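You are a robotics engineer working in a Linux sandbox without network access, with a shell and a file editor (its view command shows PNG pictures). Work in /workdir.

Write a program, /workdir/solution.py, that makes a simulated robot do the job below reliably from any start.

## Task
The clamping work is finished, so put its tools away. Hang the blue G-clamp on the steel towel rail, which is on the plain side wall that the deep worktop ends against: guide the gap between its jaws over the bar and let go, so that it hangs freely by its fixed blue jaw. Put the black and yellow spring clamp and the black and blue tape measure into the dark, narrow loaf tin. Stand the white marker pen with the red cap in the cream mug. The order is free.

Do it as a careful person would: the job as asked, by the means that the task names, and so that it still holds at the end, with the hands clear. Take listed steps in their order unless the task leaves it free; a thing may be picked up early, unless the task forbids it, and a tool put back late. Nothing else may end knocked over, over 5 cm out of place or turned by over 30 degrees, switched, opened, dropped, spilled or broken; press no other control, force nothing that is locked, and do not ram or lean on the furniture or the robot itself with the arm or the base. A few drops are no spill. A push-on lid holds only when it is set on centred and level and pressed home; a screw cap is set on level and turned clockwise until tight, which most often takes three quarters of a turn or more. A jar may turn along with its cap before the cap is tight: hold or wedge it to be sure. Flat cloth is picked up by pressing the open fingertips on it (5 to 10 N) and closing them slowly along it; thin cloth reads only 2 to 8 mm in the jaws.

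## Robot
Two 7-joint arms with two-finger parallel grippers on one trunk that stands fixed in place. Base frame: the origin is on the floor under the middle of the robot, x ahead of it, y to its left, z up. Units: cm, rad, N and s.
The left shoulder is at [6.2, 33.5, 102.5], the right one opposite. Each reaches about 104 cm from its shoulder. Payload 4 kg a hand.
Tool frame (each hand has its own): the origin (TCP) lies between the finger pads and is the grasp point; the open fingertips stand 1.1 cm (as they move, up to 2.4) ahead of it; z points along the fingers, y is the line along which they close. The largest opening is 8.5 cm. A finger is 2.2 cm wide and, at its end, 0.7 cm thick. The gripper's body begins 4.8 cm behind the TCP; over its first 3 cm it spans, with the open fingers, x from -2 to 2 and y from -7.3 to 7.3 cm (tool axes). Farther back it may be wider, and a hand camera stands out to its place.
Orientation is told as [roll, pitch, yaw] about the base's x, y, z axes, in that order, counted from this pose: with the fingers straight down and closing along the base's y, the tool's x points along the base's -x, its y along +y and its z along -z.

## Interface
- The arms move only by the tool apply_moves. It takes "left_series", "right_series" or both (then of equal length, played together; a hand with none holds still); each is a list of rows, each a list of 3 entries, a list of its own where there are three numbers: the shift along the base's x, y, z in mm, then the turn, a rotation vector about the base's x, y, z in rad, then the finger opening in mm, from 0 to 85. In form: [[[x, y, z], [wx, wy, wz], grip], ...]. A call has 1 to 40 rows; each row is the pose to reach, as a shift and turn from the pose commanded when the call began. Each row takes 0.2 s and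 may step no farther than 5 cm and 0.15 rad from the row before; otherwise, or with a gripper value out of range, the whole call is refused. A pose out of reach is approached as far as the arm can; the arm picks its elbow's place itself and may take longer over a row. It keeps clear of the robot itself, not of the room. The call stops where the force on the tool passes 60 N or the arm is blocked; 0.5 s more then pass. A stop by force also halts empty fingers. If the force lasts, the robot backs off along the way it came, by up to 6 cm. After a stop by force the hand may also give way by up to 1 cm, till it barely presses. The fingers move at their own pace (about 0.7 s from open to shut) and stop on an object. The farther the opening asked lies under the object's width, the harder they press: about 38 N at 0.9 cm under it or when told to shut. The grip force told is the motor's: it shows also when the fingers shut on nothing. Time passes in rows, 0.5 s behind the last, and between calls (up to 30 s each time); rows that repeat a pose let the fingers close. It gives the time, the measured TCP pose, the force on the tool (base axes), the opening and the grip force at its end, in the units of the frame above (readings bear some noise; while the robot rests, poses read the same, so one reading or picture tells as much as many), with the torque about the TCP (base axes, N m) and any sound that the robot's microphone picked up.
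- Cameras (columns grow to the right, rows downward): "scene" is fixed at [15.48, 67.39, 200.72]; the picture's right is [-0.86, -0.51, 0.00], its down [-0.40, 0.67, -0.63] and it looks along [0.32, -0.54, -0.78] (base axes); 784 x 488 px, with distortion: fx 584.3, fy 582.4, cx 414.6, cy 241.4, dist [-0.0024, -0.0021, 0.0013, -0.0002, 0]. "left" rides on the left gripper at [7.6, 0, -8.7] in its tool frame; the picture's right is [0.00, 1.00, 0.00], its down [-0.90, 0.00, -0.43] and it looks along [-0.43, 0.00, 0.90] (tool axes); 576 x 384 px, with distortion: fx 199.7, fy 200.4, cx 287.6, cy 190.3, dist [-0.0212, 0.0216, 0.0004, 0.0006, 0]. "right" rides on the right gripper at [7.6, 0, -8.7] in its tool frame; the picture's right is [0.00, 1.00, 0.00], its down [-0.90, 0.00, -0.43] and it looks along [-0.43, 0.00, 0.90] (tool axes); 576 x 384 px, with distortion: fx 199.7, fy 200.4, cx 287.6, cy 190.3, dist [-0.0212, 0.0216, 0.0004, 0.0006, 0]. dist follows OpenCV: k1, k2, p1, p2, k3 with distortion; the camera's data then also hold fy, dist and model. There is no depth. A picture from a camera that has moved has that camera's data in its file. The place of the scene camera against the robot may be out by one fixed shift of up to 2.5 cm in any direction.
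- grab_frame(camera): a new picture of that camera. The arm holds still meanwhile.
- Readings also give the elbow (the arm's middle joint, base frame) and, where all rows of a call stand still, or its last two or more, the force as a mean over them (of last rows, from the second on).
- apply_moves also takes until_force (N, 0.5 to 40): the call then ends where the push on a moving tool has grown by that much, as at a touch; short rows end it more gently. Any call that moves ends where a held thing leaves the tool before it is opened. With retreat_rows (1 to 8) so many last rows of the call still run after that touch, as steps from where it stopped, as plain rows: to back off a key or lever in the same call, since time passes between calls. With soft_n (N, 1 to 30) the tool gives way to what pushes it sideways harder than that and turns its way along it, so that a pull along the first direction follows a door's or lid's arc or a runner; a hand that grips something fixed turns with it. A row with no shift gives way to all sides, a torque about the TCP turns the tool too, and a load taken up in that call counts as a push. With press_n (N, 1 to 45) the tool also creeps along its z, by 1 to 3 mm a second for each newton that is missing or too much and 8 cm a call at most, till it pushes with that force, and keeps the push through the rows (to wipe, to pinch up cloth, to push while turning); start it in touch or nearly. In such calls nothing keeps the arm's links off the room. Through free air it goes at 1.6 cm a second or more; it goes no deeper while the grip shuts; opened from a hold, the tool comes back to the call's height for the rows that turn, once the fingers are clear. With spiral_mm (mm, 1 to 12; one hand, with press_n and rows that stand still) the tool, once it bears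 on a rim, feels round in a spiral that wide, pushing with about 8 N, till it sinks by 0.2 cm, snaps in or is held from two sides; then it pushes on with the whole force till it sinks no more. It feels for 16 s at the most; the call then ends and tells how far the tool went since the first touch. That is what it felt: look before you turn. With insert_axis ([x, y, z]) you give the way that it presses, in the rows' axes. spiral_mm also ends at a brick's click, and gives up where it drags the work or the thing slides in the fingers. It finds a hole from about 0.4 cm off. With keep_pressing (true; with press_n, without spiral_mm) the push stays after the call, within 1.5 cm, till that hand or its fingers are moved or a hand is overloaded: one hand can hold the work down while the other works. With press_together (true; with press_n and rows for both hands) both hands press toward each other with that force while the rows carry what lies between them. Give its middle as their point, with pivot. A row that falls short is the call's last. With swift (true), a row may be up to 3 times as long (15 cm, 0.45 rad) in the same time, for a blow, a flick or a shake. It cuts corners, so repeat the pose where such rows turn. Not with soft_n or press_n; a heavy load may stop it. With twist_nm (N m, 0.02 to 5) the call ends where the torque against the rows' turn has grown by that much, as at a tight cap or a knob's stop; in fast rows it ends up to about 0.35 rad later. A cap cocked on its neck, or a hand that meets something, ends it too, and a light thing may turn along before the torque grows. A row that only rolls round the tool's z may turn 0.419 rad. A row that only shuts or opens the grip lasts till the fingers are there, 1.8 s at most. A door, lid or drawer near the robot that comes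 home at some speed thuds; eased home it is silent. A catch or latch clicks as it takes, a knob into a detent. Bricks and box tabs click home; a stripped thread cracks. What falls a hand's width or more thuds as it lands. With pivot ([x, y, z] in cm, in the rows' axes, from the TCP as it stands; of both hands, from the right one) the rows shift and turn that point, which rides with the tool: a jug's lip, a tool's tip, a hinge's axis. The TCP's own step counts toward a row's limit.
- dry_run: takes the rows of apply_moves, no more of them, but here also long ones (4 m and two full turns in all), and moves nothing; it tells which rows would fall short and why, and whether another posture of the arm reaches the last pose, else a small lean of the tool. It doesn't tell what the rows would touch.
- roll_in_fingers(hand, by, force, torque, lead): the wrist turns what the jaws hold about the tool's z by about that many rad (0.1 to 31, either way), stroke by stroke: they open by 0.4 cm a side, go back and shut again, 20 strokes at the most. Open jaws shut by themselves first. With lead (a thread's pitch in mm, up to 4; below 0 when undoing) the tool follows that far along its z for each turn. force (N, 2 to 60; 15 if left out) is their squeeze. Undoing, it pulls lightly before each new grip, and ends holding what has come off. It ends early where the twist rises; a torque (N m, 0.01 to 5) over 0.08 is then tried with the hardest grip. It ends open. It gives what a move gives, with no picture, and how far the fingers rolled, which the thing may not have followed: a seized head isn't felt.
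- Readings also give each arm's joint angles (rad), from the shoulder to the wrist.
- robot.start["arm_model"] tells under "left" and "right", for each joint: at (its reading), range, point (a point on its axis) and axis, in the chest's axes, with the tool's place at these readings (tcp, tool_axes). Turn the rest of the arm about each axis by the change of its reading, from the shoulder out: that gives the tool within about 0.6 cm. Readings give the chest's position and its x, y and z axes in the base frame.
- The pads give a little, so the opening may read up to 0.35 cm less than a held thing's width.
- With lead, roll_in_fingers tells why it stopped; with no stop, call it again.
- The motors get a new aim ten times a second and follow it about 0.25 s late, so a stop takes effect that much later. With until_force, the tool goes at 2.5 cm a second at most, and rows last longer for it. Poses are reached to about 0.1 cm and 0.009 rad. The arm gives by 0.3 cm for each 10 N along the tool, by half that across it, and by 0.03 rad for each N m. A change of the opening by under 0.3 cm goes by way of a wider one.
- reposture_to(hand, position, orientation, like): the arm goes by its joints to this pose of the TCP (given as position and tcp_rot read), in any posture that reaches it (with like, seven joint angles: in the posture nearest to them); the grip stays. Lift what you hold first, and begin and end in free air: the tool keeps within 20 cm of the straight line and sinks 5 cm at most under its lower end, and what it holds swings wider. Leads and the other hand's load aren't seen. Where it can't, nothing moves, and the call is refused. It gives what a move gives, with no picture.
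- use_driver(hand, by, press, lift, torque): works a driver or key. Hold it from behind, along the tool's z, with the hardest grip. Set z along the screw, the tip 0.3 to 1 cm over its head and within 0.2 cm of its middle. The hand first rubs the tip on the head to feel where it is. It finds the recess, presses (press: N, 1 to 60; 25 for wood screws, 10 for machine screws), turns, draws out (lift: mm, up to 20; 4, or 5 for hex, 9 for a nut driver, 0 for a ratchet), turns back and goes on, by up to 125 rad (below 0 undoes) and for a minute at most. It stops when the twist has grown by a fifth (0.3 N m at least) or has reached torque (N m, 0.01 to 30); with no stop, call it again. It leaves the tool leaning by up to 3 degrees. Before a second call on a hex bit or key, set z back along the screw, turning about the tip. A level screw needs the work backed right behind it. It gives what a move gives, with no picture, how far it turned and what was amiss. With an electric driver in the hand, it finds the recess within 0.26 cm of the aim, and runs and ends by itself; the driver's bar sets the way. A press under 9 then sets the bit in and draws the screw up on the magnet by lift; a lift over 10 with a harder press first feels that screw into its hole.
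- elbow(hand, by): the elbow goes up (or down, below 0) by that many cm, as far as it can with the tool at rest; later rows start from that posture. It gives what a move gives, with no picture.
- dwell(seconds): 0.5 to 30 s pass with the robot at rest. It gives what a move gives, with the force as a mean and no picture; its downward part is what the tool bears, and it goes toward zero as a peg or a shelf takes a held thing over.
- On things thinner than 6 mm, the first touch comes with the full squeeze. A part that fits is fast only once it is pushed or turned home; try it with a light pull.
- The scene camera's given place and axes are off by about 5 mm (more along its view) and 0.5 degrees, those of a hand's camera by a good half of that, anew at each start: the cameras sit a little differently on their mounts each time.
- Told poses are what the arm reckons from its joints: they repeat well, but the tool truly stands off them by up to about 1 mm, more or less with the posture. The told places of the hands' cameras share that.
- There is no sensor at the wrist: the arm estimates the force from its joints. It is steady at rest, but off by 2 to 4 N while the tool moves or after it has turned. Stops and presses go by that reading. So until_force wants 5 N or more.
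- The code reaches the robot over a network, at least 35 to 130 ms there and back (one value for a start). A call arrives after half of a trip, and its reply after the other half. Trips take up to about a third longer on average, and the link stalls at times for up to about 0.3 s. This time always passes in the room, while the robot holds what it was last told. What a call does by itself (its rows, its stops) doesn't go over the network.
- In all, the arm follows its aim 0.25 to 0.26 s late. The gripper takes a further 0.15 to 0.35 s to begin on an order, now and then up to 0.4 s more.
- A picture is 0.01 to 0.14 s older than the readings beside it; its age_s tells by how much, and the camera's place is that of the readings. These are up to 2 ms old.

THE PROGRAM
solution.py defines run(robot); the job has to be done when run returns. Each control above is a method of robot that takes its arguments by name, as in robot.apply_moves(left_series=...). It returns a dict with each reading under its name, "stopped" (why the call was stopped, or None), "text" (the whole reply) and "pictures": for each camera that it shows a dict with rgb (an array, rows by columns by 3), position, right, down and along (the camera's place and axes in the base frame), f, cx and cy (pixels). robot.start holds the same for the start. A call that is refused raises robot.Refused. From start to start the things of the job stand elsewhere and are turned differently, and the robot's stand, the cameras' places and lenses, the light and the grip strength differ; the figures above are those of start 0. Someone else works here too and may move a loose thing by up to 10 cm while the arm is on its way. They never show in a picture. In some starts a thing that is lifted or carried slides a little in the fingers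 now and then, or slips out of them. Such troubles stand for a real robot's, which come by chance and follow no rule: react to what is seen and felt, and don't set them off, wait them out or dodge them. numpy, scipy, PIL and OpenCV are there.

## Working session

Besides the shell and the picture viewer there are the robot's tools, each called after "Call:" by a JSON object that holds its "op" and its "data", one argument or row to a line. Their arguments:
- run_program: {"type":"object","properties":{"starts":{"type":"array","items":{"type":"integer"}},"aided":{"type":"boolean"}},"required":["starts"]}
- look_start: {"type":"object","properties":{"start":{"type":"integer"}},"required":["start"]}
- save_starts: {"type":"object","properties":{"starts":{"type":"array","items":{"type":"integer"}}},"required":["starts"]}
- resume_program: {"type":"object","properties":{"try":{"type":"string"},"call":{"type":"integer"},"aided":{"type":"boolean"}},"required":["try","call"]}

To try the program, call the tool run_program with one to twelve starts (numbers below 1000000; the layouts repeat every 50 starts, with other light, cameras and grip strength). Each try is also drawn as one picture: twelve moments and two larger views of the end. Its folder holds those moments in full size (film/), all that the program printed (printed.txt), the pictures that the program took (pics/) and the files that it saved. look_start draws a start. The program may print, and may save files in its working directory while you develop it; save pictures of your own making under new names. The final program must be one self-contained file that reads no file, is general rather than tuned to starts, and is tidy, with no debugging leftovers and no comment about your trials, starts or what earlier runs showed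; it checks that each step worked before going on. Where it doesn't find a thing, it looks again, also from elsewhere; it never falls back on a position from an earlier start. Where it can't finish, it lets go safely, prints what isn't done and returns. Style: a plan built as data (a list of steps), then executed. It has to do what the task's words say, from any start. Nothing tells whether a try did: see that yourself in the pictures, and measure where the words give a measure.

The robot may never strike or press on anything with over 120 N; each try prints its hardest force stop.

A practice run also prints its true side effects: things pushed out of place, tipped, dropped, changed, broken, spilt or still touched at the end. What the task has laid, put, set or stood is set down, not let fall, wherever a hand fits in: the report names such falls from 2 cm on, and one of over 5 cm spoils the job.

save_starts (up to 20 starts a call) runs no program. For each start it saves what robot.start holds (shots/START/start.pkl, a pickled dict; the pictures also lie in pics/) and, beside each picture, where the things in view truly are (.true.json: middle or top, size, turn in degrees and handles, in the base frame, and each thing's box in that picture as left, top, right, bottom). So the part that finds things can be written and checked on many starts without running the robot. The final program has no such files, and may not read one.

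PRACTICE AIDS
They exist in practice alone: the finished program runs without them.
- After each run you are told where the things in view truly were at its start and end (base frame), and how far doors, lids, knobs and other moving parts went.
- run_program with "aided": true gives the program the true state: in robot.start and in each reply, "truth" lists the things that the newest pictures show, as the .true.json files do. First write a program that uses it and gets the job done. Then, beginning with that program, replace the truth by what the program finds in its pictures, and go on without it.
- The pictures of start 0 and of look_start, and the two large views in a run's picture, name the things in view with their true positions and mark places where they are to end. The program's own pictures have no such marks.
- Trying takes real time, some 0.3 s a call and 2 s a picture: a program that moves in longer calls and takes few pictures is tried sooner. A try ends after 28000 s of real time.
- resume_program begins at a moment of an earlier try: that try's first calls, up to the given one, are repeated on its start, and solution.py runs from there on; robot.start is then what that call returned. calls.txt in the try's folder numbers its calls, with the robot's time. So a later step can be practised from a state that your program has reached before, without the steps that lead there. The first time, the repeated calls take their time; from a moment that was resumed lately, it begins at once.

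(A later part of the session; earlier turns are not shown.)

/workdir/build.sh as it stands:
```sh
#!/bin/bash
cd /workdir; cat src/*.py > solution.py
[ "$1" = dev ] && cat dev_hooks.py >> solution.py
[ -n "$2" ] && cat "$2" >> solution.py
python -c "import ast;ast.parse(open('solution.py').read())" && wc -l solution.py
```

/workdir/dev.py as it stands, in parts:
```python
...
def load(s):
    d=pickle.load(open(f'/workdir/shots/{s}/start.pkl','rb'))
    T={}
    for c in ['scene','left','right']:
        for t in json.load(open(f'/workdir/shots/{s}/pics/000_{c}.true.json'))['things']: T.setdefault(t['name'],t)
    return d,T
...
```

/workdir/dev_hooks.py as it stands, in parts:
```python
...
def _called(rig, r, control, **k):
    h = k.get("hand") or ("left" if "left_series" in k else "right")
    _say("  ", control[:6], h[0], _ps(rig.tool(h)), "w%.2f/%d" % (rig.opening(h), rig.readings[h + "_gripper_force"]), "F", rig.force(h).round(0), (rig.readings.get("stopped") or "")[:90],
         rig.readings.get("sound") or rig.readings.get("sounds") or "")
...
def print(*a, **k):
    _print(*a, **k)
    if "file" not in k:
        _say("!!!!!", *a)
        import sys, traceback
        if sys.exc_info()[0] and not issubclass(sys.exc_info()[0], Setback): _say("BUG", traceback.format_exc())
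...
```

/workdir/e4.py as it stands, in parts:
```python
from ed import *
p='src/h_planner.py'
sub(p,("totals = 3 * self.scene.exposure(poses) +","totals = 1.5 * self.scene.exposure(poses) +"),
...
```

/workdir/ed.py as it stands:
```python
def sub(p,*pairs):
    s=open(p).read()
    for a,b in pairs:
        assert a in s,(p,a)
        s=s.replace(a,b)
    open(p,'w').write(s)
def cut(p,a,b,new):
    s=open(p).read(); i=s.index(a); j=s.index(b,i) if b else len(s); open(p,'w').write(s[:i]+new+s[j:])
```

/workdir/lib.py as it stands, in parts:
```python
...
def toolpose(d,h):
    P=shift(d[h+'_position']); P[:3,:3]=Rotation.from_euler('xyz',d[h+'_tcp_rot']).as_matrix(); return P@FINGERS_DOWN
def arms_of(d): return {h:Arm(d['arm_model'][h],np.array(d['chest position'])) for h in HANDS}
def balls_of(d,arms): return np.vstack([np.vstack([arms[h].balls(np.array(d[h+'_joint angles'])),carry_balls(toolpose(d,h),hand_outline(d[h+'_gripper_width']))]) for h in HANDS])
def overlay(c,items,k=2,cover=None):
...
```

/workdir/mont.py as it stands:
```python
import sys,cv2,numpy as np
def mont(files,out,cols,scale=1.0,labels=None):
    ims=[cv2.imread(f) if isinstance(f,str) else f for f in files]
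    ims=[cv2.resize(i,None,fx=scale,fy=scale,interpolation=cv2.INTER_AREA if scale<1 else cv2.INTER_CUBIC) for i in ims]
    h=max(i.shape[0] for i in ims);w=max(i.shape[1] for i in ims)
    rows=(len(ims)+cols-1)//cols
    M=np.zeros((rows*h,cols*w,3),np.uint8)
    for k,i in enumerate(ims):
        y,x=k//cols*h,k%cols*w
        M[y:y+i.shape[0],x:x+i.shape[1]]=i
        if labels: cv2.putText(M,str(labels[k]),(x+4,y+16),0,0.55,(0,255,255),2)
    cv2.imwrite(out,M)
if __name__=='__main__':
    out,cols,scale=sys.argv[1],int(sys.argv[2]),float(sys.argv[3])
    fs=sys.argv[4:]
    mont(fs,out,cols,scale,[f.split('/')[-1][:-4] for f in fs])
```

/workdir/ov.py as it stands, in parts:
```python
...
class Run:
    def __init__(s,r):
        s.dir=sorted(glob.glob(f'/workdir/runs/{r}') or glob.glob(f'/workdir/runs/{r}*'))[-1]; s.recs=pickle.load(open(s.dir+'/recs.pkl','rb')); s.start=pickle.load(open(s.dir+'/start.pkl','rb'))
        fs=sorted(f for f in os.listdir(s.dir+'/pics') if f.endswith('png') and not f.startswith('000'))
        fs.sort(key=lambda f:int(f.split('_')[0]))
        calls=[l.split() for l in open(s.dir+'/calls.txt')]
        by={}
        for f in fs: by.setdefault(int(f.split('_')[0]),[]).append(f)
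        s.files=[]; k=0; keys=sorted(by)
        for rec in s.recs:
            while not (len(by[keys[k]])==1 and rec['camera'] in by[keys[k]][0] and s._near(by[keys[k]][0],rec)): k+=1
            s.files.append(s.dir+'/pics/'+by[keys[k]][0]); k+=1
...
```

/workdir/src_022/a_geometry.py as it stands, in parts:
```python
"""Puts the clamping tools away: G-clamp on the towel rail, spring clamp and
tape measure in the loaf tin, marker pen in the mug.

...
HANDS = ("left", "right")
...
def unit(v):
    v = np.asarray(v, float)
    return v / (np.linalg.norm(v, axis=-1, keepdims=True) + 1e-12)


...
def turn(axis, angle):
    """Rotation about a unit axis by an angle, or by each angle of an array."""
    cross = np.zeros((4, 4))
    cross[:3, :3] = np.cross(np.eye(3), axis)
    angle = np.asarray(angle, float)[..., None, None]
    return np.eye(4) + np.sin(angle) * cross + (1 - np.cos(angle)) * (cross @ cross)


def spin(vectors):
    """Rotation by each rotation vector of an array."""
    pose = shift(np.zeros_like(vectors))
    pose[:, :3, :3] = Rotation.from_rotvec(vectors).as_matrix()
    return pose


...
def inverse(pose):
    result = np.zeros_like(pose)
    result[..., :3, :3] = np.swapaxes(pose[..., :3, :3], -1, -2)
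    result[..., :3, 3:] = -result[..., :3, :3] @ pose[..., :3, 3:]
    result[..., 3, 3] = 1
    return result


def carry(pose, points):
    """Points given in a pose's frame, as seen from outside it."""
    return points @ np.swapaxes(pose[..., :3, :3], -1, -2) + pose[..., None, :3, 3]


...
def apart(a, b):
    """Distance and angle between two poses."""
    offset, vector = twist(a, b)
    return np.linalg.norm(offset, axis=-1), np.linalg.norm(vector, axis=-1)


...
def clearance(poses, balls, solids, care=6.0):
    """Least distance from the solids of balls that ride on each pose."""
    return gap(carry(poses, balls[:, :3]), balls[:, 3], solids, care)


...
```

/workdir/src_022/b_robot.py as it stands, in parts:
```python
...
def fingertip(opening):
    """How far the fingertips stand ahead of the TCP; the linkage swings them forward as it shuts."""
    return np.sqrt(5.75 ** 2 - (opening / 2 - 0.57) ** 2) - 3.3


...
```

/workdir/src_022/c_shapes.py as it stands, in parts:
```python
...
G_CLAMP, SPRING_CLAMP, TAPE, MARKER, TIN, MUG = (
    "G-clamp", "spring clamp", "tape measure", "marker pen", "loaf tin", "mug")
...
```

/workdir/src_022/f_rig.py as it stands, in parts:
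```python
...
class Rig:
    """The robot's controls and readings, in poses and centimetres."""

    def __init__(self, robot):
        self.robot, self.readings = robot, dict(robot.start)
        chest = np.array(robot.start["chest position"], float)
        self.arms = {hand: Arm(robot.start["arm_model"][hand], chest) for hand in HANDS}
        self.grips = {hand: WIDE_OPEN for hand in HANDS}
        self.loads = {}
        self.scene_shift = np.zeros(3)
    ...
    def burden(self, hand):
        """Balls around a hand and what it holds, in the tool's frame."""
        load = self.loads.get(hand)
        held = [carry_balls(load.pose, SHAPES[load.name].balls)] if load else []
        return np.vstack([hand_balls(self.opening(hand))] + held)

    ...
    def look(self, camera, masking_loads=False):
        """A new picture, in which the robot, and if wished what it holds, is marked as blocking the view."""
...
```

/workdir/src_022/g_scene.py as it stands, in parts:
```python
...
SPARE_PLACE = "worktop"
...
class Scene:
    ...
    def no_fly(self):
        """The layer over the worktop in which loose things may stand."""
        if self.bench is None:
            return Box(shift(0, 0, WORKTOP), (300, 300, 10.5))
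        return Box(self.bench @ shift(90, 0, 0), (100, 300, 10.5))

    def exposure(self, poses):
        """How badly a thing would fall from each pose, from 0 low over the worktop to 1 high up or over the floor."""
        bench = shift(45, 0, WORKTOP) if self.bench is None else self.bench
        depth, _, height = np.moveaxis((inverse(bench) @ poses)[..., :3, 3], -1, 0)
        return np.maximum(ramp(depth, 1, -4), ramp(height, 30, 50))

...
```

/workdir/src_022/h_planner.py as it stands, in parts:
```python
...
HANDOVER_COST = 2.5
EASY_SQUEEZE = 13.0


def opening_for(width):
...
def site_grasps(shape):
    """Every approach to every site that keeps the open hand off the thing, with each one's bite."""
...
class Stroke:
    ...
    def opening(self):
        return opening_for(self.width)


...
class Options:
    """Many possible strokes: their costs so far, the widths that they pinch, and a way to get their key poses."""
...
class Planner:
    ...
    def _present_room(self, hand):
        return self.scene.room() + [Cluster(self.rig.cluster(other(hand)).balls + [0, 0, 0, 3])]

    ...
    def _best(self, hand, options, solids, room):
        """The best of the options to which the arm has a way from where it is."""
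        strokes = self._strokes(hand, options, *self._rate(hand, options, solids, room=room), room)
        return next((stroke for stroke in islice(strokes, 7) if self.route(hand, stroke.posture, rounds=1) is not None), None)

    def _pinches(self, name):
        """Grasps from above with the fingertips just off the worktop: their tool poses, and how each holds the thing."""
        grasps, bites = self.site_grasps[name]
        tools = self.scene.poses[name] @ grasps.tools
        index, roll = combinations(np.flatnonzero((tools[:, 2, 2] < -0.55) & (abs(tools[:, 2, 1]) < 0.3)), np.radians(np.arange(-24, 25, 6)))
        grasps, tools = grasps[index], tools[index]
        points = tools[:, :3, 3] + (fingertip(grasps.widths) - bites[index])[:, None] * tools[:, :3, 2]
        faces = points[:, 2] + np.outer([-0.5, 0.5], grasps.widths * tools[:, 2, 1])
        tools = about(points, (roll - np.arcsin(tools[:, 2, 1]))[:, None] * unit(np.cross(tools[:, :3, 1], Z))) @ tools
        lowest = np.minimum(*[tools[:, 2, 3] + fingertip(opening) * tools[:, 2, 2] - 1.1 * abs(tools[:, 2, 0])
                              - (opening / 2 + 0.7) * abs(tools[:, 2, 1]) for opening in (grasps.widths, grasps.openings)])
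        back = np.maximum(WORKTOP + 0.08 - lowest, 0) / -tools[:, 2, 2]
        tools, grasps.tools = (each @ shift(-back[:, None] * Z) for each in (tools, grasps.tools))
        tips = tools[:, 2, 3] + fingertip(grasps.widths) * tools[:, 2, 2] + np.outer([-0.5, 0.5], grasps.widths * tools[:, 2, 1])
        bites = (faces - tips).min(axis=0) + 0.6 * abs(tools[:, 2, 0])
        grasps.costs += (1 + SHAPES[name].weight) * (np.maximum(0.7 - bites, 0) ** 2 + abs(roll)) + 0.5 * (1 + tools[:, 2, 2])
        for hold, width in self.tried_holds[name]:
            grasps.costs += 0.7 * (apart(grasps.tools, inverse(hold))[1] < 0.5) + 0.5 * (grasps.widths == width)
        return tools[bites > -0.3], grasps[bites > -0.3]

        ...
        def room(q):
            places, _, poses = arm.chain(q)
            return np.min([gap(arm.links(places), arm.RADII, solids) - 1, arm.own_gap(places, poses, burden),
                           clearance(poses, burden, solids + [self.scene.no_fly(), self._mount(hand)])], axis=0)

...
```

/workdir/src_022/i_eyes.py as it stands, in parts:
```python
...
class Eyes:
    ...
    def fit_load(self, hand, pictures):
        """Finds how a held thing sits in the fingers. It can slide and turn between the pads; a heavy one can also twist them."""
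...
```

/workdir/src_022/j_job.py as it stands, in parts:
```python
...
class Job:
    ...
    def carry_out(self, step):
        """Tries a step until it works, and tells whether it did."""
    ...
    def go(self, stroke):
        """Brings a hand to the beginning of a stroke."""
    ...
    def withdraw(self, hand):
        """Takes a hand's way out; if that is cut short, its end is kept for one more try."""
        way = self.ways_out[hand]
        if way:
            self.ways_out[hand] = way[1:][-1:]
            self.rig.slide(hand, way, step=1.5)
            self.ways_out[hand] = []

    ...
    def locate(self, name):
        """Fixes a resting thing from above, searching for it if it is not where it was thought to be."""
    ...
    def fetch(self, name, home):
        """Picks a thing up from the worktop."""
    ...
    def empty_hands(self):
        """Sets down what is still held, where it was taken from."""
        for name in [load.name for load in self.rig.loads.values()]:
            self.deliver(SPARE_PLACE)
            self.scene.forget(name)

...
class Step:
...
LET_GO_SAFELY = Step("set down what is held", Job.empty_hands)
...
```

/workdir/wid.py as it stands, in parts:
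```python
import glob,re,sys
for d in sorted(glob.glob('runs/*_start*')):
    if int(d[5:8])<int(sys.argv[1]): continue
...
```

View /workdir/view/o.png

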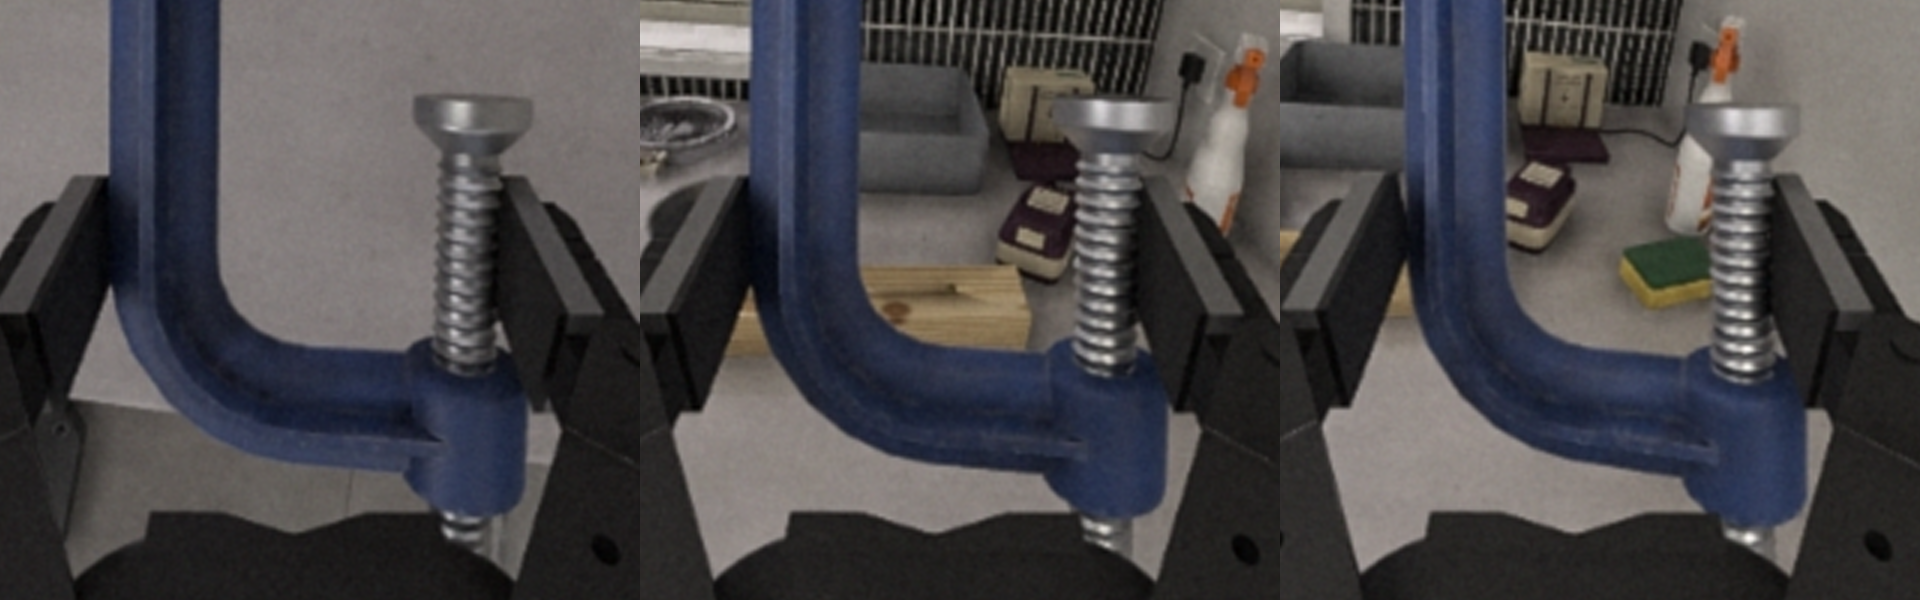

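```bash
cd /workdir && cat lib.py | head -40; cat > creep.py <<'E'
from lib import *
import sys
names={G_CLAMP:'g clamp',SPRING_CLAMP:'spring clamp',TAPE:'tape measure',MARKER:'marker pen'}
want=sys.argv[2]
for d in sorted(glob.glob('runs/*_start*')):
    if int(d[5:8])<int(sys.argv[1]) or int(d[5:8]) in (20,24,25,26): continue
    try: recs=pickle.load(open(d+'/recs.pkl','rb'))
    except: continue
    seq=[];last=None
    for r in recs:
        st=r['before']
        for h,(n,P) in st['loads'].items():
            if not n.startswith(want): continue
            t=[x for x in r['truth'] or [] if x['name']==names[n] and 'centre' in x]
            if not t: continue
            T=toolpose(st['readings'],h); w=st['readings'][h+'_gripper_width']
            c=carry(inverse(T),np.array([t[0]['centre']],float))[0]; c[2]=fingertip(w)-c[2]
            tm=st['readings']['time_s']
            if last==(h,round(tm)): continue
            if not seq or seq[-1][0]!=h or abs(seq[-1][1][-1][2]-w)>1.2: seq.append((h,[],st['readings'][h+'_gripper_force'],inverse(P)))
            seq[-1][1].append((tm,c,w)); last=(h,round(tm))
    for h,s,f,g in seq:
        print(d[5:].replace('start',''),h[0],'%dN'%f,'w%.2f'%s[0][2],'ln%d'%np.degrees(np.arccos(min(1,abs(g[2,2])))),s[0][1].round(1),' '.join('%d:%s%s'%(t-s[0][0],(c-s[0][1]).round(1),'' if abs(w-s[0][2])<.04 else 'w%.2f'%w) for t,c,w in s[1:][:4]).replace('  ',' ').replace('-0. ','0 ').replace(' 0. ',' 0 '))
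E
python creep.py 18 G- | cut -c1-175 | tr -s ' '
```

```text
import glob,time,sys
for f in sorted(glob.glob('/workdir/src/*.py')): exec(compile(open(f).read(),f,'exec'))
from dev import *
from mont import mont
np.set_printoptions(precision=2,suppress=True,linewidth=200)
def toolpose(d,h):
    P=shift(d[h+'_position']); P[:3,:3]=Rotation.from_euler('xyz',d[h+'_tcp_rot']).as_matrix(); return P@FINGERS_DOWN
def arms_of(d): return {h:Arm(d['arm_model'][h],np.array(d['chest position'])) for h in HANDS}
def balls_of(d,arms): return np.vstack([np.vstack([arms[h].balls(np.array(d[h+'_joint angles'])),carry_balls(toolpose(d,h),hand_outline(d[h+'_gripper_width']))]) for h in HANDS])
def overlay(c,items,k=2,cover=None):
    c=dict(c); c.update(f=c['f']*k,fy=c['fy']*k,cx=c['cx']*k+(k-1)/2,cy=c['cy']*k+(k-1)/2); im=cv2.resize(c['rgb'][...,::-1],None,fx=k,fy=k,interpolation=cv2.INTER_CUBIC)
    for n,P,col in items:
        S=SHAPES[n]; L=np.zeros(im.shape[:2],np.uint8); W=carry(P,S.corners)
        if ((W-c['position'])@c['along']).min()<1: continue
        uv=np.clip(proj(c,W),-5000,5000); dep=np.linalg.norm(carry(P,S.middles)-c['position'],axis=1)
        for i in np.argsort(-dep):
            cl=S.parts[i].colour
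            cv2.fillConvexPoly(L,cv2.convexHull((uv[S.spans[i]:S.spans[i+1]]*16).astype(np.int32)),1+S.colours.index(cl.split()[-1]) if cl else 9,shift=4)
        im[cv2.morphologyEx(L,cv2.MORPH_GRADIENT,np.ones((2,2)))>0]=col
    if cover is not None:
        L=cv2.resize((cover<900).astype(np.uint8),im.shape[1::-1],interpolation=0); im[cv2.morphologyEx(L,cv2.MORPH_GRADIENT,np.ones((2,2)))>0]=(255,0,255)
    return im
def perr(n,P,Q):
    a=np.degrees(apart(P,Q)[1])
    if SHAPES[n].symmetric: a=min(a,180-a)
    return P[:2,3]-Q[:2,3],a
018_0 r 37N w7.59 ln36 [-0.2 -1.1 0.9] 19:[-0.1 -0.1 0 ]
018_0 l 37N w2.28 ln36 [0.2 3.8 1.6] 6:[-0.1 -0.1 0 ]
018_1 l 23N w2.20 ln36 [-0.3 3.8 0.8] 23:[ 0.1 0 -0.1]
018_1 r 22N w2.12 ln12 [-2.3 3.9 1.5] 13:[0 -0.1 0 ]
018_13 r 27N w2.20 ln36 [ 2.1 -3.9 -1. ] 17:[ 0 0.1 0 ]
018_13 l 27N w7.60 ln12 [ 0.8 -1.1 1.9] 18:[0 0.1 -0.1]
018_13 r 27N w2.20 ln12 [-0.1 3.7 1.8] 7:[ 0.1 0.1 0 ]
018_14 r 37N w7.60 ln0 [-0.1 1.1 1.3] 16:[ 0.1 0 0 ]
018_14 l 37N w2.20 ln36 [-0.1 3.8 0.8] 7:[0 -0.1 0 ] 10:[0 -0.1 0 ]
018_16 r 33N w7.60 ln0 [-0.1 1.2 1.3] 14:[-0.1 -0.1 0.1]w7.52
018_16 l 34N w2.20 ln36 [0. 3.7 1.3] 7:[ 0.1 -0.1 0 ]
018_23 r 26N w7.60 ln0 [-0.2 1.2 1.3] 18:[ 0.2 -0.1 0 ]w7.52
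018_23 l 26N w2.20 ln36 [-3.4 -3.8 -1.3] 22:[0 -0.2 0 ]
018_23 r 27N w2.24 ln24 [-0.3 -3.9 1.5] 23:[ 0.6 0.3 -0.1]w2.03 25:[ 0.6 0.3 -0.2]w2.03
018_5 l 22N w7.59 ln24 [-0.1 1.1 0.8] 15:[0 0.1 0.2]
018_5 r 22N w2.21 ln24 [0.2 3.8 0.7] 27:[-0.2 0.1 0.5] 29:[-0.2 0.1 0.4]
018_7 l 24N w7.60 ln0 [-0.1 1.1 1.3] 20:[-0.1 0 0.2]w7.51
018_7 r 25N w2.21 ln36 [-0. -3.7 1.2] 29:[0 -0.1 -0.4]
019_12 r 37N w7.63 ln12 [-0.4 -1. 0.6] 16:[ 0.2 -0.2 0.2]
019_15 l 40N w7.60 ln0 [ 0.2 -1.1 1.2] 12:[-0.1 0 0.1] 41:[0 0 -0.]
019_15 r 41N w2.20 ln36 [ 0.1 -3.7 1.1] 37:[-0.1 0 0 ]
019_17 r 28N w2.23 ln36 [-0.2 3.8 0.5] 23:[ 0.6 0 -0.1]
019_2 r 21N w2.23 ln24 [0.2 3.9 0.4] 26:[ 0.3 -2.4 3.8]w1.51 31:[ 0.3 -2.3 3.8]w1.51 80:[ 0.3 -2.3 3.9]w1.51
019_28 l 30N w7.60 ln0 [ 0.1 -1.1 1.3] 20:[ 0 -0.1 0.1]
019_28 r 30N w2.20 ln36 [ 0. -3.7 1.4] 39:[0 0 0.1]
019_29 l 23N w7.55 ln12 [ 0.3 -1. 0.9] 14:[-0.2 -0.1 -0.1]
019_29 r 25N w2.21 ln12 [-0.3 -3.7 1.2] 39:[0 0 -0.]
019_29 l 25N w7.65 ln0 [ 0.2 -1.1 2.2] 12:[ 0.2 0.1 -0.2]w7.55 310:[-0.2 2.2 -1.1]w7.60 329:[-0.2 2.3 -0.8]w7.49
019_29 r 26N w2.21 ln12 [-0.1 -3.7 1.2] 51:[ 0.1 0 -0.5]w2.16 54:[ 0.1 0.1 -1. ]w2.11 58:[ 0.2 0.1 -1.1]w2.08
019_3 r 24N w7.68 ln0 [-0.3 1.1 1.2] 16:[-0.1 -0.1 0 ]
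019_3 l 24N w2.22 ln36 [0. 3.8 1.7] 9:[ 0 0 -0.1]
019_31 r 39N w7.65 ln36 [0.3 1.1 0.3] 14:[ 0.3 0 -0.1]w7.60
019_4 r 42N w7.60 ln0 [-0.3 1.1 1.3] 12:[0 0 -0.]
019_4 l 42N w2.16 ln36 [-3.7 -3.8 -1.1] 20:[0 0 0.]
019_4 r 42N w2.20 ln24 [-0. -3.8 1.9] 23:[-0.4 0.1 1. ]w2.09 27:[-0.4 0.2 1. ]w2.09
019_6 l 37N w7.60 ln0 [-0.3 1.1 1.1] 22:[0 0.1 0.1]
019_6 r 38N w2.22 ln36 [-0.1 -3.8 1.7] 25:[ 0.1 0.1 -0.1]
019_8 r 38N w7.63 ln24 [0.2 1.1 0.3] 17:[-0.1 0 -0.1]
019_9 l 44N w2.30 ln36 [-0.2 3.8 0.4] 22:[0 -0.1 -0.1]w2.26 25:[ 0.1 -0.1 -0.2]w2.26
021_10 r 24N w7.60 ln24 [0.5 1.2 0.5] 11:[0. 0.1 0 ] 396:[-0.3 -2.4 0.4] 410:[-0.3 -2.5 0.3]
021_10 l 24N w7.63 ln12 [0.2 1.3 1.1] 23:[-0.1 0.1 0 ]
021_11 r 34N w2.21 ln24 [-0.1 -3.7 0.9] 31:[ 0.1 -0.1 -0.1]
021_18 l 39N w7.63 ln12 [0.4 1.2 0.9] 21:[ 0 -0.1 0 ]
021_18 l 39N w2.16 ln12 [ 2.4 -3.9 1.6] 12:[-0.1 0.1 0 ] 18:[0 0 -0.]
021_18 l 39N w7.68 ln12 [ 0.4 -1.2 1.1] 22:[0 0 -0.1]
021_19 l 40N w7.53 ln12 [ 0.1 -1.2 1.4] 22:[-0.1 0 -0.1]
021_19 r 43N w7.59 ln0 [-0.2 1.1 1.3] 19:[0. 0 0.1] 79:[0 0 -0.1] 96:[-0.1 0.1 0 ]
021_20 l 42N w7.67 ln36 [ 0. -1.1 0.8] 20:[ 0 -0.1 0 ] 282:[0.4 2.2 0.3]w7.59 298:[0.4 2.3 0.4]w7.59 358:[0 0 -0.]
021_21 r 28N w7.59 ln0 [-0.3 1.2 1.1] 11:[ 0 0. -0.] 276:[ 0.5 -2.3 0.2] 293:[ 0.4 -2.3 0.2]
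021_21 r 29N w2.21 ln12 [-0.3 3.8 1.3] 
021_22 r 31N w2.28 ln24 [-0.3 3.8 0.6] 
021_24 l 20N w7.60 ln12 [0.2 1.1 1. ] 19:[0 0 -0.] 288:[ 0.2 -2.2 -0.3]w7.48 311:[ 0.2 -2.2 -0.3]w7.48 371:[ 0 -0.1 0 ]
021_25 l 20N w2.29 ln36 [-0.2 3.8 0.5] 21:[ 0.1 0.2 -0.1]
021_26 r 35N w7.59 ln24 [0.4 1.1 0.8] 
021_26 l 33N w7.64 ln12 [ 0.4 -1.2 1. ] 15:[ 0 0.1 -0.3]w7.48 73:[-0.5 2.3 0.2]w7.56 95:[-0.5 2.3 0.1]w7.56
021_27 l 43N w7.60 ln0 [ 0.2 -1. 1.2] 21:[0 0 0.] 298:[-0.4 2.2 0.1]w7.64 324:[-0.4 2.1 0 ]w7.64 378:[-0.5 2.1 0 ]
021_30 r 43N w7.59 ln12 [0.6 1.1 1.1] 13:[-0.1 0 0 ] 302:[-0.6 -2.1 -0.1] 313:[-0.6 -2.1 -0.1]
021_30 r 43N w2.19 ln0 [ 0.2 -3.7 1.3] 
022_10 r 24N w7.60 ln24 [0.6 1.2 0.7] 15:[-0.2 -0.1 -0.2]w7.40
022_18 l 39N w7.60 ln0 [0.3 1.1 1.2] 29:[0 -0.1 0.1]
022_18 r 39N w2.21 ln12 [0.1 3.8 1.3] 15:[0 0 0.1]
022_19 l 42N w7.59 ln12 [ 0.2 -1.2 1.1] 22:[-0.1 0.1 0 ]
022_19 r 43N w2.21 ln0 [-0.2 -3.7 1.5] 59:[0. 0 0.]w2.16
022_19 l 42N w7.64 ln12 [ 0.2 -1.1 1.7] 9:[0.1 0 0. ]
022_19 r 42N w7.59 ln0 [-0.2 1. 1.1] 17:[-0.2 0.1 0.1]
022_19 l 44N w2.24 ln36 [0. 3.8 1.4] 9:[ 0.1 0 -0.1] 12:[ 0.1 0 -0.2]
022_20 l 42N w7.67 ln36 [-0. -1.1 0.6] 21:[-0.1 0 0 ]
022_20 r 42N w2.19 ln36 [0.1 3.8 1.1] 12:[ 0.1 0 0 ]
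022_21 r 28N w7.59 ln0 [-0.5 -1.1 1.3] 24:[-0.1 0 0 ]
022_21 l 28N w2.16 ln36 [-3.6 -3.9 -0.9] 16:[ 0 0 -0.1]
022_21 r 29N w2.21 ln24 [ 0.1 -3.7 2.2] 10:[ 0.2 -0.1 -0.3]
022_22 r 31N w2.28 ln24 [-0.4 3.8 0.6] 27:[ 0.5 0 -1.1]w2.21
022_24 l 19N w7.60 ln12 [0.1 1.1 1. ] 
022_24 l 19N w2.04 ln0 [ 1.8 -3.6 2.5] 10:[ 0.8 0 0 ] 46:[-2.3 4.4 -4.7]w1.36 64:[-1.4 4.4 -4.5]w1.40
022_26 r 34N w7.59 ln24 [0.5 1.2 0.7] 14:[-0.3 -0.1 -0.1]w7.45
022_27 l 43N w7.60 ln0 [ 0.1 -1.1 1.3] 24:[0 0.1 0.1]w7.56
022_27 r 43N w2.25 ln24 [0.1 3.7 1.1] 15:[ 0 0.1 0 ]w2.21
022_30 r 43N w7.59 ln12 [-0.1 -1. 1. ] 17:[ 0.1 0 0.2]
022_30 l 43N w2.19 ln36 [-3.6 -3.8 -1.3] 19:[-0.1 0 -0.1]
022_30 r 44N w2.28 ln36 [0.1 3.6 1.6] 10:[ 0.1 0.2 0 ]w2.19
022_32 r 42N w2.19 ln24 [-0.1 3.7 1. ] 17:[-0.2 0 0.6] 31:[-0.2 0.1 0.7]
022_33 l 36N w2.20 ln48 [ 1.9 -3.8 -1.2] 33:[-0.1 0 0 ]
022_33 r 36N w2.17 ln12 [-0.1 3.9 1.8] 9:[ 0.1 -0.2 0 ]
023_34 l 41N w2.20 ln36 [0.1 3.8 0.9] 13:[ 0 -0.1 0 ] 29:[ 0.3 -0.1 -0.4]w2.24 34:[ 0.3 -0.1 -0.5]w2.24 38:[ 0.4 -0.1 -0.4]w2.24
023_35 l 32N w2.28 ln36 [-0.1 3.8 0.6] 18:[-0.1 -0.1 0 ]
023_36 r 21N w7.63 ln24 [0.3 1.1 0.8] 
023_37 r 40N w2.29 ln36 [ 0.2 -3.8 0.4] 22:[-0.1 -0.1 0 ]
023_38 l 37N w7.60 ln0 [0.2 1.1 1.3] 29:[-0.1 0 -0.1]
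023_38 r 37N w2.20 ln12 [0.1 3.7 1.3] 17:[ 0 0 -0.]
023_39 l 43N w7.63 ln12 [-0.1 1.1 1.1] 28:[0 0 -0.]
023_39 r 44N w2.21 ln24 [-0.1 3.8 1.1] 15:[0 0 -0.]
023_52 r 28N w7.63 ln36 [-0.1 -1. 0.9] 65:[ 0 0 0.]
023_53 r 27N w7.64 ln0 [-0.2 1.1 0.5] 17:[0. 0 0.]
023_53 l 28N w2.32 ln36 [-0.2 3.8 1.5] 8:[ 0.1 0 -0.1]
023_57 l 34N w7.60 ln0 [ 0.3 -1.2 1.3] 34:[ 0.1 0 0.1]
023_57 r 35N w2.24 ln36 [0. 3.8 1.3] 23:[-0.3 0 0.7]w2.20 25:[-0.4 -0.1 0.7]w2.20
023_69 l 35N w7.60 ln12 [ 0.1 -1.1 1.2] 20:[ 0 -0.1 0 ]
023_69 r 35N w2.21 ln0 [-0.3 -3.6 1.3] 70:[ 0 -0.2 -0.1]
023_74 l 36N w7.59 ln12 [0.1 1.2 0.9] 13:[-0.1 0 0.2] 17:[0. 0 0.2] 48:[0 0 0.]
023_74 r 36N w2.20 ln24 [0.1 3.7 1.1] 14:[ 0.1 0 -0.1]
023_81 r 42N w7.63 ln36 [-0. -1.1 0.2] 14:[ 0.1 0 0 ]
```

```bash
cd /workdir && cat only_g.py; python - <<'E'
from ed import *
sub('src/h_planner.py',("EASY_SQUEEZE = 13.0\n","EASY_SQUEEZE = 13.0\nTIP_GAP = 0.08\n"),("WORKTOP + 0.08 - lowest","WORKTOP + TIP_GAP - lowest"))
E
cat > exp_s.py <<'E'

VARIANTS = [(7.7,0,0.08),(7.7,0,-0.15),(7.7,24,-0.15),(7.7,-24,-0.15),(7.7,24,0.08),(7.7,-24,0.08)]
def stress(job):
    global TIP_GAP
    pl, rig = job.planner, job.rig
    full = pl.site_grasps[G_CLAMP]
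    job.scene.spare_places[G_CLAMP] = job.scene.poses[G_CLAMP].copy()
    origin = job.scene.poses[G_CLAMP].copy()
    for width, lean, gap_ in VARIANTS:
        TIP_GAP = gap_
        g, b = full
        keep = (abs(g.widths - width) < 0.05) & (abs(g.tools[:, 0, 2] - np.sin(np.radians(lean))) < 0.05)
        pl.site_grasps[G_CLAMP] = (g[keep], b[keep]); pl.tried_holds[G_CLAMP] = []
        line = []
        try:
            for h in HANDS: job.withdraw(h)
            if G_CLAMP not in job.scene.poses or G_CLAMP in job.scene.doubted: job.locate(G_CLAMP)
            job.scene.spare_places[G_CLAMP] = origin
            job.fetch(G_CLAMP, SPARE_PLACE)
            job.scene.spare_places[G_CLAMP] = origin
            hand, = rig.loads
            job.eyes.fit_load(hand, [rig.look(hand)])
            first = rig.loads[hand].pose.copy()
            line.append("%dN %.2f" % (rig.readings[hand + "_gripper_force"], rig.opening(hand)))
            rng = np.random.default_rng(1)
            for up in (X, Y, -X, -Y, X):
                n = 3000
                ups = unit(np.array(up, float) + 0.15 * rng.normal(size=(n, 3)))
                poses = turn(Z, rng.uniform(0, 7, n)) @ spin(unit(np.cross(ups, Z)) * np.arccos(ups[:, 2:]))
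                poses[:, :3, 3] = origin[:3, 3] * [1, 1, 0] + rng.uniform([-15, -15, 112], [15, 15, 122], (n, 3))
                costs = 5 * job.scene.exposure(poses) + 0.1 * (poses[:, 2, 3] - 112) + 0.03 * np.linalg.norm(poses[:, :2, 3] - origin[:2, 3], axis=1)
                tools = poses @ inverse(rig.loads[hand].pose)
                solids = job.scene.solids() + [job.scene.no_fly()]
                costs[clearance(tools, rig.burden(hand), solids + job.scene.room()) < 3] = np.inf
                s = pl._best(hand, Options(costs, np.full(n, rig.opening(hand)), lambda batch: tools[batch, None]), solids, pl._present_room(hand))
                if not s: line.append("-"); continue
                job.go(s)
                line.append("%.2f" % rig.opening(hand))
            job.eyes.fit_load(hand, [rig.look(hand)])
            line.append("moved %.1fcm %ddeg" % (apart(first, rig.loads[hand].pose)[0], np.degrees(apart(first, rig.loads[hand].pose)[1])))
            job.empty_hands()
        except Setback as e:
            line.append(str(e))
            if isinstance(e, Dropped): job.scene.last_seen[e.name] = e.pose
            if isinstance(e, DeadEnd): print(width, lean, gap_, *line); break
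            if rig.loads: job.carry_out(LET_GO_SAFELY)
        print(width, lean, gap_, *line)
PLAN = PLAN[:3] + [Step("stress", stress)]
ATTEMPTS = 2
E
./build.sh dev exp_s.py
```

```text
PLAN[:] = [s for s in PLAN if not s.subjects or s.subjects[0] == G_CLAMP]
2294 solution.py
```

Call:
{"op": "run_program", "data": {
  "starts": [36,5,25,10],
  "aided": true
}}

```text
start 36: the program ran to its end; ended at 104 s after 43 calls; force stops 0; side effects: none; picture: runs/027_start36/film.png
truly, at the start (base frame, cm): spring clamp middle [55.0, 26.6, 91.2], turned -45.0 degrees; loaf tin middle [55.9, 41.7, 93.5], turned -45.0 degrees; tape measure middle [42.8, 38.2, 93.3], turned -176.0 degrees; marker pen middle [29.1, 48.6, 90.9], turned -52.0 degrees; mug top [35.7, 60.2, 90.7], turned -179.0 degrees; g clamp middle [75.7, 8.3, 91.3], turned 52.0 degrees; towel rail top [72.5, -51.3, 110.7], turned -45.0 degrees; mug middle [33.9, 60.2, 94.7], turned -179.0 degrees; 13 amp fuse middle [52.2, 57.6, 90.3], turned 35.0 degrees
truly, at the end (base frame, cm): spring clamp middle [55.0, 26.6, 91.2], turned -45.0 degrees; loaf tin middle [55.9, 41.7, 93.5], turned -45.0 degrees; tape measure middle [42.8, 38.2, 93.3], turned -176.0 degrees; marker pen middle [29.1, 48.6, 90.9], turned -52.0 degrees; g clamp middle [82.7, 4.2, 91.3], turned 67.0 degrees; towel rail top [72.5, -51.3, 110.7], turned -45.0 degrees; right batten screw middle [95.1, 18.7, 93.2], turned -45.0 degrees; middle batten screw middle [87.3, 26.5, 93.2], turned -45.0 degrees; support batten middle [87.3, 26.5, 92.2], turned -45.0 degrees; spare battery release button middle [106.2, 16.9, 95.5], turned to -0.0 degrees (shut 0.0, open 14.0); left batten screw middle [79.5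, 34.3, 93.2], turned -45.0 degrees; sponge middle [114.2, 1.1, 91.6]; spare battery pack middle [111.7, 18.4, 93.4], turned 105.0 degrees
truly, parts that move: spare battery release button turns from 0 (shut) to 14 (open) degrees: -0 at the start, -0 to -0 on the way, -0 at the end
7.7 0 0.08 no grasp of the G-clamp leads to the worktop
7.7 0 -0.15 the G-clamp is no longer where it was
7.7 24 -0.15 no grasp of the G-clamp leads to the worktop
7.7 -24 -0.15 no grasp of the G-clamp leads to the worktop
7.7 24 0.08 no grasp of the G-clamp leads to the worktop
7.7 -24 0.08 no grasp of the G-clamp leads to the worktop
All the tools are put away.
sim time 104 pictures 16

start 5: the program ran to its end; ended at 111 s after 54 calls; force stops 0; side effects: none; picture: runs/027_start5/film.png
truly, at the start (base frame, cm): spring clamp middle [64.3, 22.5, 91.2], turned -158.0 degrees; loaf tin middle [55.8, 41.7, 93.5], turned -45.0 degrees; tape measure middle [33.0, 41.8, 93.3], turned -128.0 degrees; marker pen middle [39.0, 54.6, 90.9], turned -154.0 degrees; mug top [25.7, 67.3, 90.7], turned 176.0 degrees; g clamp middle [79.7, 8.3, 91.3], turned -24.0 degrees; towel rail top [72.5, -51.2, 110.7], turned -45.0 degrees; 13 amp fuse middle [52.2, 57.6, 90.3], turned 35.0 degrees; mug middle [23.9, 67.5, 94.7], turned 176.0 degrees
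truly, at the end (base frame, cm): spring clamp middle [64.3, 22.5, 91.2], turned -158.0 degrees; loaf tin middle [55.8, 41.7, 93.5], turned -45.0 degrees; tape measure middle [33.0, 41.8, 93.3], turned -128.0 degrees; marker pen middle [39.0, 54.6, 90.9], turned -154.0 degrees; g clamp middle [84.5, 12.8, 91.3], turned -28.0 degrees; towel rail top [72.5, -51.2, 110.7], turned -45.0 degrees; middle batten screw middle [87.3, 26.6, 93.2], turned -45.0 degrees; right batten screw middle [95.1, 18.8, 93.2], turned -45.0 degrees; support batten middle [87.3, 26.6, 92.2], turned -45.0 degrees; left batten screw middle [79.5, 34.3, 93.2], turned -45.0 degrees; spare battery release button middle [106.2, 17.0, 95.5], turned to -0.0 degrees (shut 0.0, open 14.0); flat bit middle [70.7, 42.0, 90.3], turned -5.0 degrees; spare battery pack middle [111.7, 18.4, 93.4], turned 105.0 degrees; case screw middle [84.8, 44.8, 90.8], turned 35.0 degrees; case screw middle [89.5, 43.3, 90.8], turned -40.0 degrees; parts dish middle [87.3, 44.9, 91.8], turned -45.0 degrees
truly, parts that move: spare battery release button turns from 0 (shut) to 14 (open) degrees: -0 at the start, -0 to -0 on the way, -0 at the end; meter dial turns from 0 (shut) to 165 (open) degrees: 0 at the start, 0 to 0 on the way, 0 at the end
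7.7 0 0.08 no grasp of the G-clamp leads to the worktop
7.7 0 -0.15 no grasp of the G-clamp leads to the worktop
7.7 24 -0.15 the G-clamp left the fingers
7.7 -24 -0.15 no grasp of the G-clamp leads to the worktop
7.7 24 0.08 the G-clamp is no longer where it was
7.7 -24 0.08 no grasp of the G-clamp leads to the worktop
All the tools are put away.
sim time 110 pictures 19

start 25: the program ran to its end; ended at 492 s after 200 calls; force stops 0; side effects: none; picture: runs/027_start25/film.png
truly, at the start (base frame, cm): spring clamp middle [46.6, 35.1, 91.2], turned 145.0 degrees; loaf tin middle [45.2, 52.3, 93.5], turned -45.0 degrees; tape measure middle [30.6, 50.6, 93.3], turned -78.0 degrees; marker pen middle [19.4, 61.2, 90.9], turned 142.0 degrees; mug top [23.7, 70.9, 90.7], turned -44.0 degrees; g clamp middle [65.5, 21.3, 91.3], turned 136.0 degrees; towel rail top [61.9, -40.6, 110.7], turned -45.0 degrees; flat bit middle [60.0, 52.6, 90.3], turned -5.0 degrees; 13 amp fuse middle [41.6, 68.2, 90.3], turned 35.0 degrees; mug middle [24.9, 69.7, 94.7], turned -44.0 degrees; left batten screw middle [68.9, 44.9, 93.2], turned -45.0 degrees; scorched heating element middle [56.3, 68.4, 91.4], turned -75.0 degrees
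truly, at the end (base frame, cm): spring clamp middle [46.6, 35.1, 91.2], turned 145.0 degrees; loaf tin middle [45.2, 52.3, 93.5], turned -45.0 degrees; tape measure middle [30.6, 50.6, 93.3], turned -78.0 degrees; marker pen middle [19.4, 61.2, 90.9], turned 142.0 degrees; g clamp middle [66.4, 20.7, 91.3], turned 30.0 degrees; towel rail top [61.9, -40.6, 110.7], turned -45.0 degrees; middle batten screw middle [76.7, 37.2, 93.2], turned -45.0 degrees; right batten screw middle [84.5, 29.4, 93.2], turned -45.0 degrees; support batten middle [76.7, 37.2, 92.2], turned -45.0 degrees; left batten screw middle [68.9, 44.9, 93.2], turned -45.0 degrees; spare battery release button middle [95.6, 27.6, 95.5], turned to -0.0 degrees (shut 0.0, open 14.0); case screw middle [78.9, 53.9, 90.8], turned -40.0 degrees; spare battery pack middle [101.1, 29.0, 93.4], turned 105.0 degrees; flat bit middle [60.0, 52.6, 90.3], turned -5.0 degrees; parts dish middle [76.7, 55.5, 91.8], turned -45.0 degrees; sponge middle [103.6, 11.7, 91.6]
truly, parts that move: meter dial turns from 0 (shut) to 165 (open) degrees: 0 at the start, 0 to 0 on the way, 0 at the end; cleaning cupboard left door turns from 0 (shut) to 100 (open) degrees: 0 at the start, 0 to 0 on the way, 0 at the end; spare battery release button turns from 0 (shut) to 14 (open) degrees: -0 at the start, -0 to -0 on the way, -0 at the end; spray bottle trigger turns from 0 (shut) to 20 (open) degrees: -0 at the start, -0 to -0 on the way, -0 at the end
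7.7 0 0.08 21N 7.60 7.60 7.60 7.60 7.60 7.60 moved 0.1cm 1deg
7.7 0 -0.15 20N 7.60 7.60 7.60 7.60 7.60 7.60 moved 0.1cm 3deg
7.7 24 -0.15 20N 7.60 7.60 7.60 7.60 7.60 7.60 moved 0.2cm 1deg
7.7 -24 -0.15 no grasp of the G-clamp leads to the worktop
7.7 24 0.08 20N 7.60 7.60 7.60 7.60 7.60 7.60 moved 0.1cm 0deg
7.7 -24 0.08 no grasp of the G-clamp leads to the worktop
All the tools are put away.
sim time 491 pictures 47

start 10: the program ran to its end; ended at 243 s after 107 calls; force stops 0; side effects: g clamp was dropped, not set down; picture: runs/027_start10/film.png
truly, at the start (base frame, cm): spring clamp middle [55.2, 26.6, 91.2], turned 128.0 degrees; loaf tin middle [55.8, 41.7, 93.5], turned -45.0 degrees; tape measure middle [34.3, 42.6, 93.3], turned -63.0 degrees; marker pen middle [24.9, 64.6, 90.9], turned 76.0 degrees; mug top [36.2, 56.4, 90.7], turned -53.0 degrees; g clamp middle [72.8, 14.6, 91.3], turned 36.0 degrees; towel rail top [72.5, -51.2, 110.7], turned -45.0 degrees; mug middle [37.3, 55.0, 94.7], turned -53.0 degrees
truly, at the end (base frame, cm): spring clamp middle [55.2, 26.6, 91.2], turned 128.0 degrees; loaf tin middle [55.8, 41.7, 93.5], turned -45.0 degrees; tape measure middle [34.3, 42.6, 93.3], turned -63.0 degrees; marker pen middle [24.9, 64.6, 90.9], turned 76.0 degrees; g clamp middle [91.3, 8.6, 91.3], turned 130.0 degrees; towel rail top [72.5, -51.2, 110.7], turned -45.0 degrees; right batten screw middle [95.1, 18.8, 93.2], turned -45.0 degrees; middle batten screw middle [87.3, 26.6, 93.2], turned -45.0 degrees; support batten middle [87.3, 26.6, 92.2], turned -45.0 degrees; spare battery release button middle [106.2, 17.0, 95.5], turned to -0.0 degrees (shut 0.0, open 14.0); spare battery pack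 middle [111.7, 18.4, 93.4], turned 105.0 degrees; case screw middle [89.5, 43.3, 90.8], turned -40.0 degrees; case screw middle [84.8, 44.8, 90.8], turned 35.0 degrees; parts dish middle [87.3, 44.9, 91.8], turned -45.0 degrees; sponge middle [114.2, 1.1, 91.6]; flat bit middle [70.7, 42.0, 90.3], turned -5.0 degrees
truly, parts that move: spare battery release button turns from 0 (shut) to 14 (open) degrees: -0 at the start, -0 to -0 on the way, -0 at the end; cleaning cupboard left door turns from 0 (shut) to 100 (open) degrees: 0 at the start, 0 to 0 on the way, 0 at the end; spray bottle trigger turns from 0 (shut) to 20 (open) degrees: -0 at the start, -0 to -0 on the way, -0 at the end
7.7 0 0.08 24N 7.63 7.63 7.63 7.63 7.63 7.63 moved 0.0cm 0deg the G-clamp left the fingers
7.7 0 -0.15 the G-clamp left the fingers
7.7 24 -0.15 24N 7.60 7.56 7.40 the G-clamp left the fingers
7.7 -24 -0.15 no grasp of the G-clamp leads to the worktop
7.7 24 0.08 no grasp of the G-clamp leads to the worktop
7.7 -24 0.08 no grasp of the G-clamp leads to the worktop
All the tools are put away.
sim time 243 pictures 27
```

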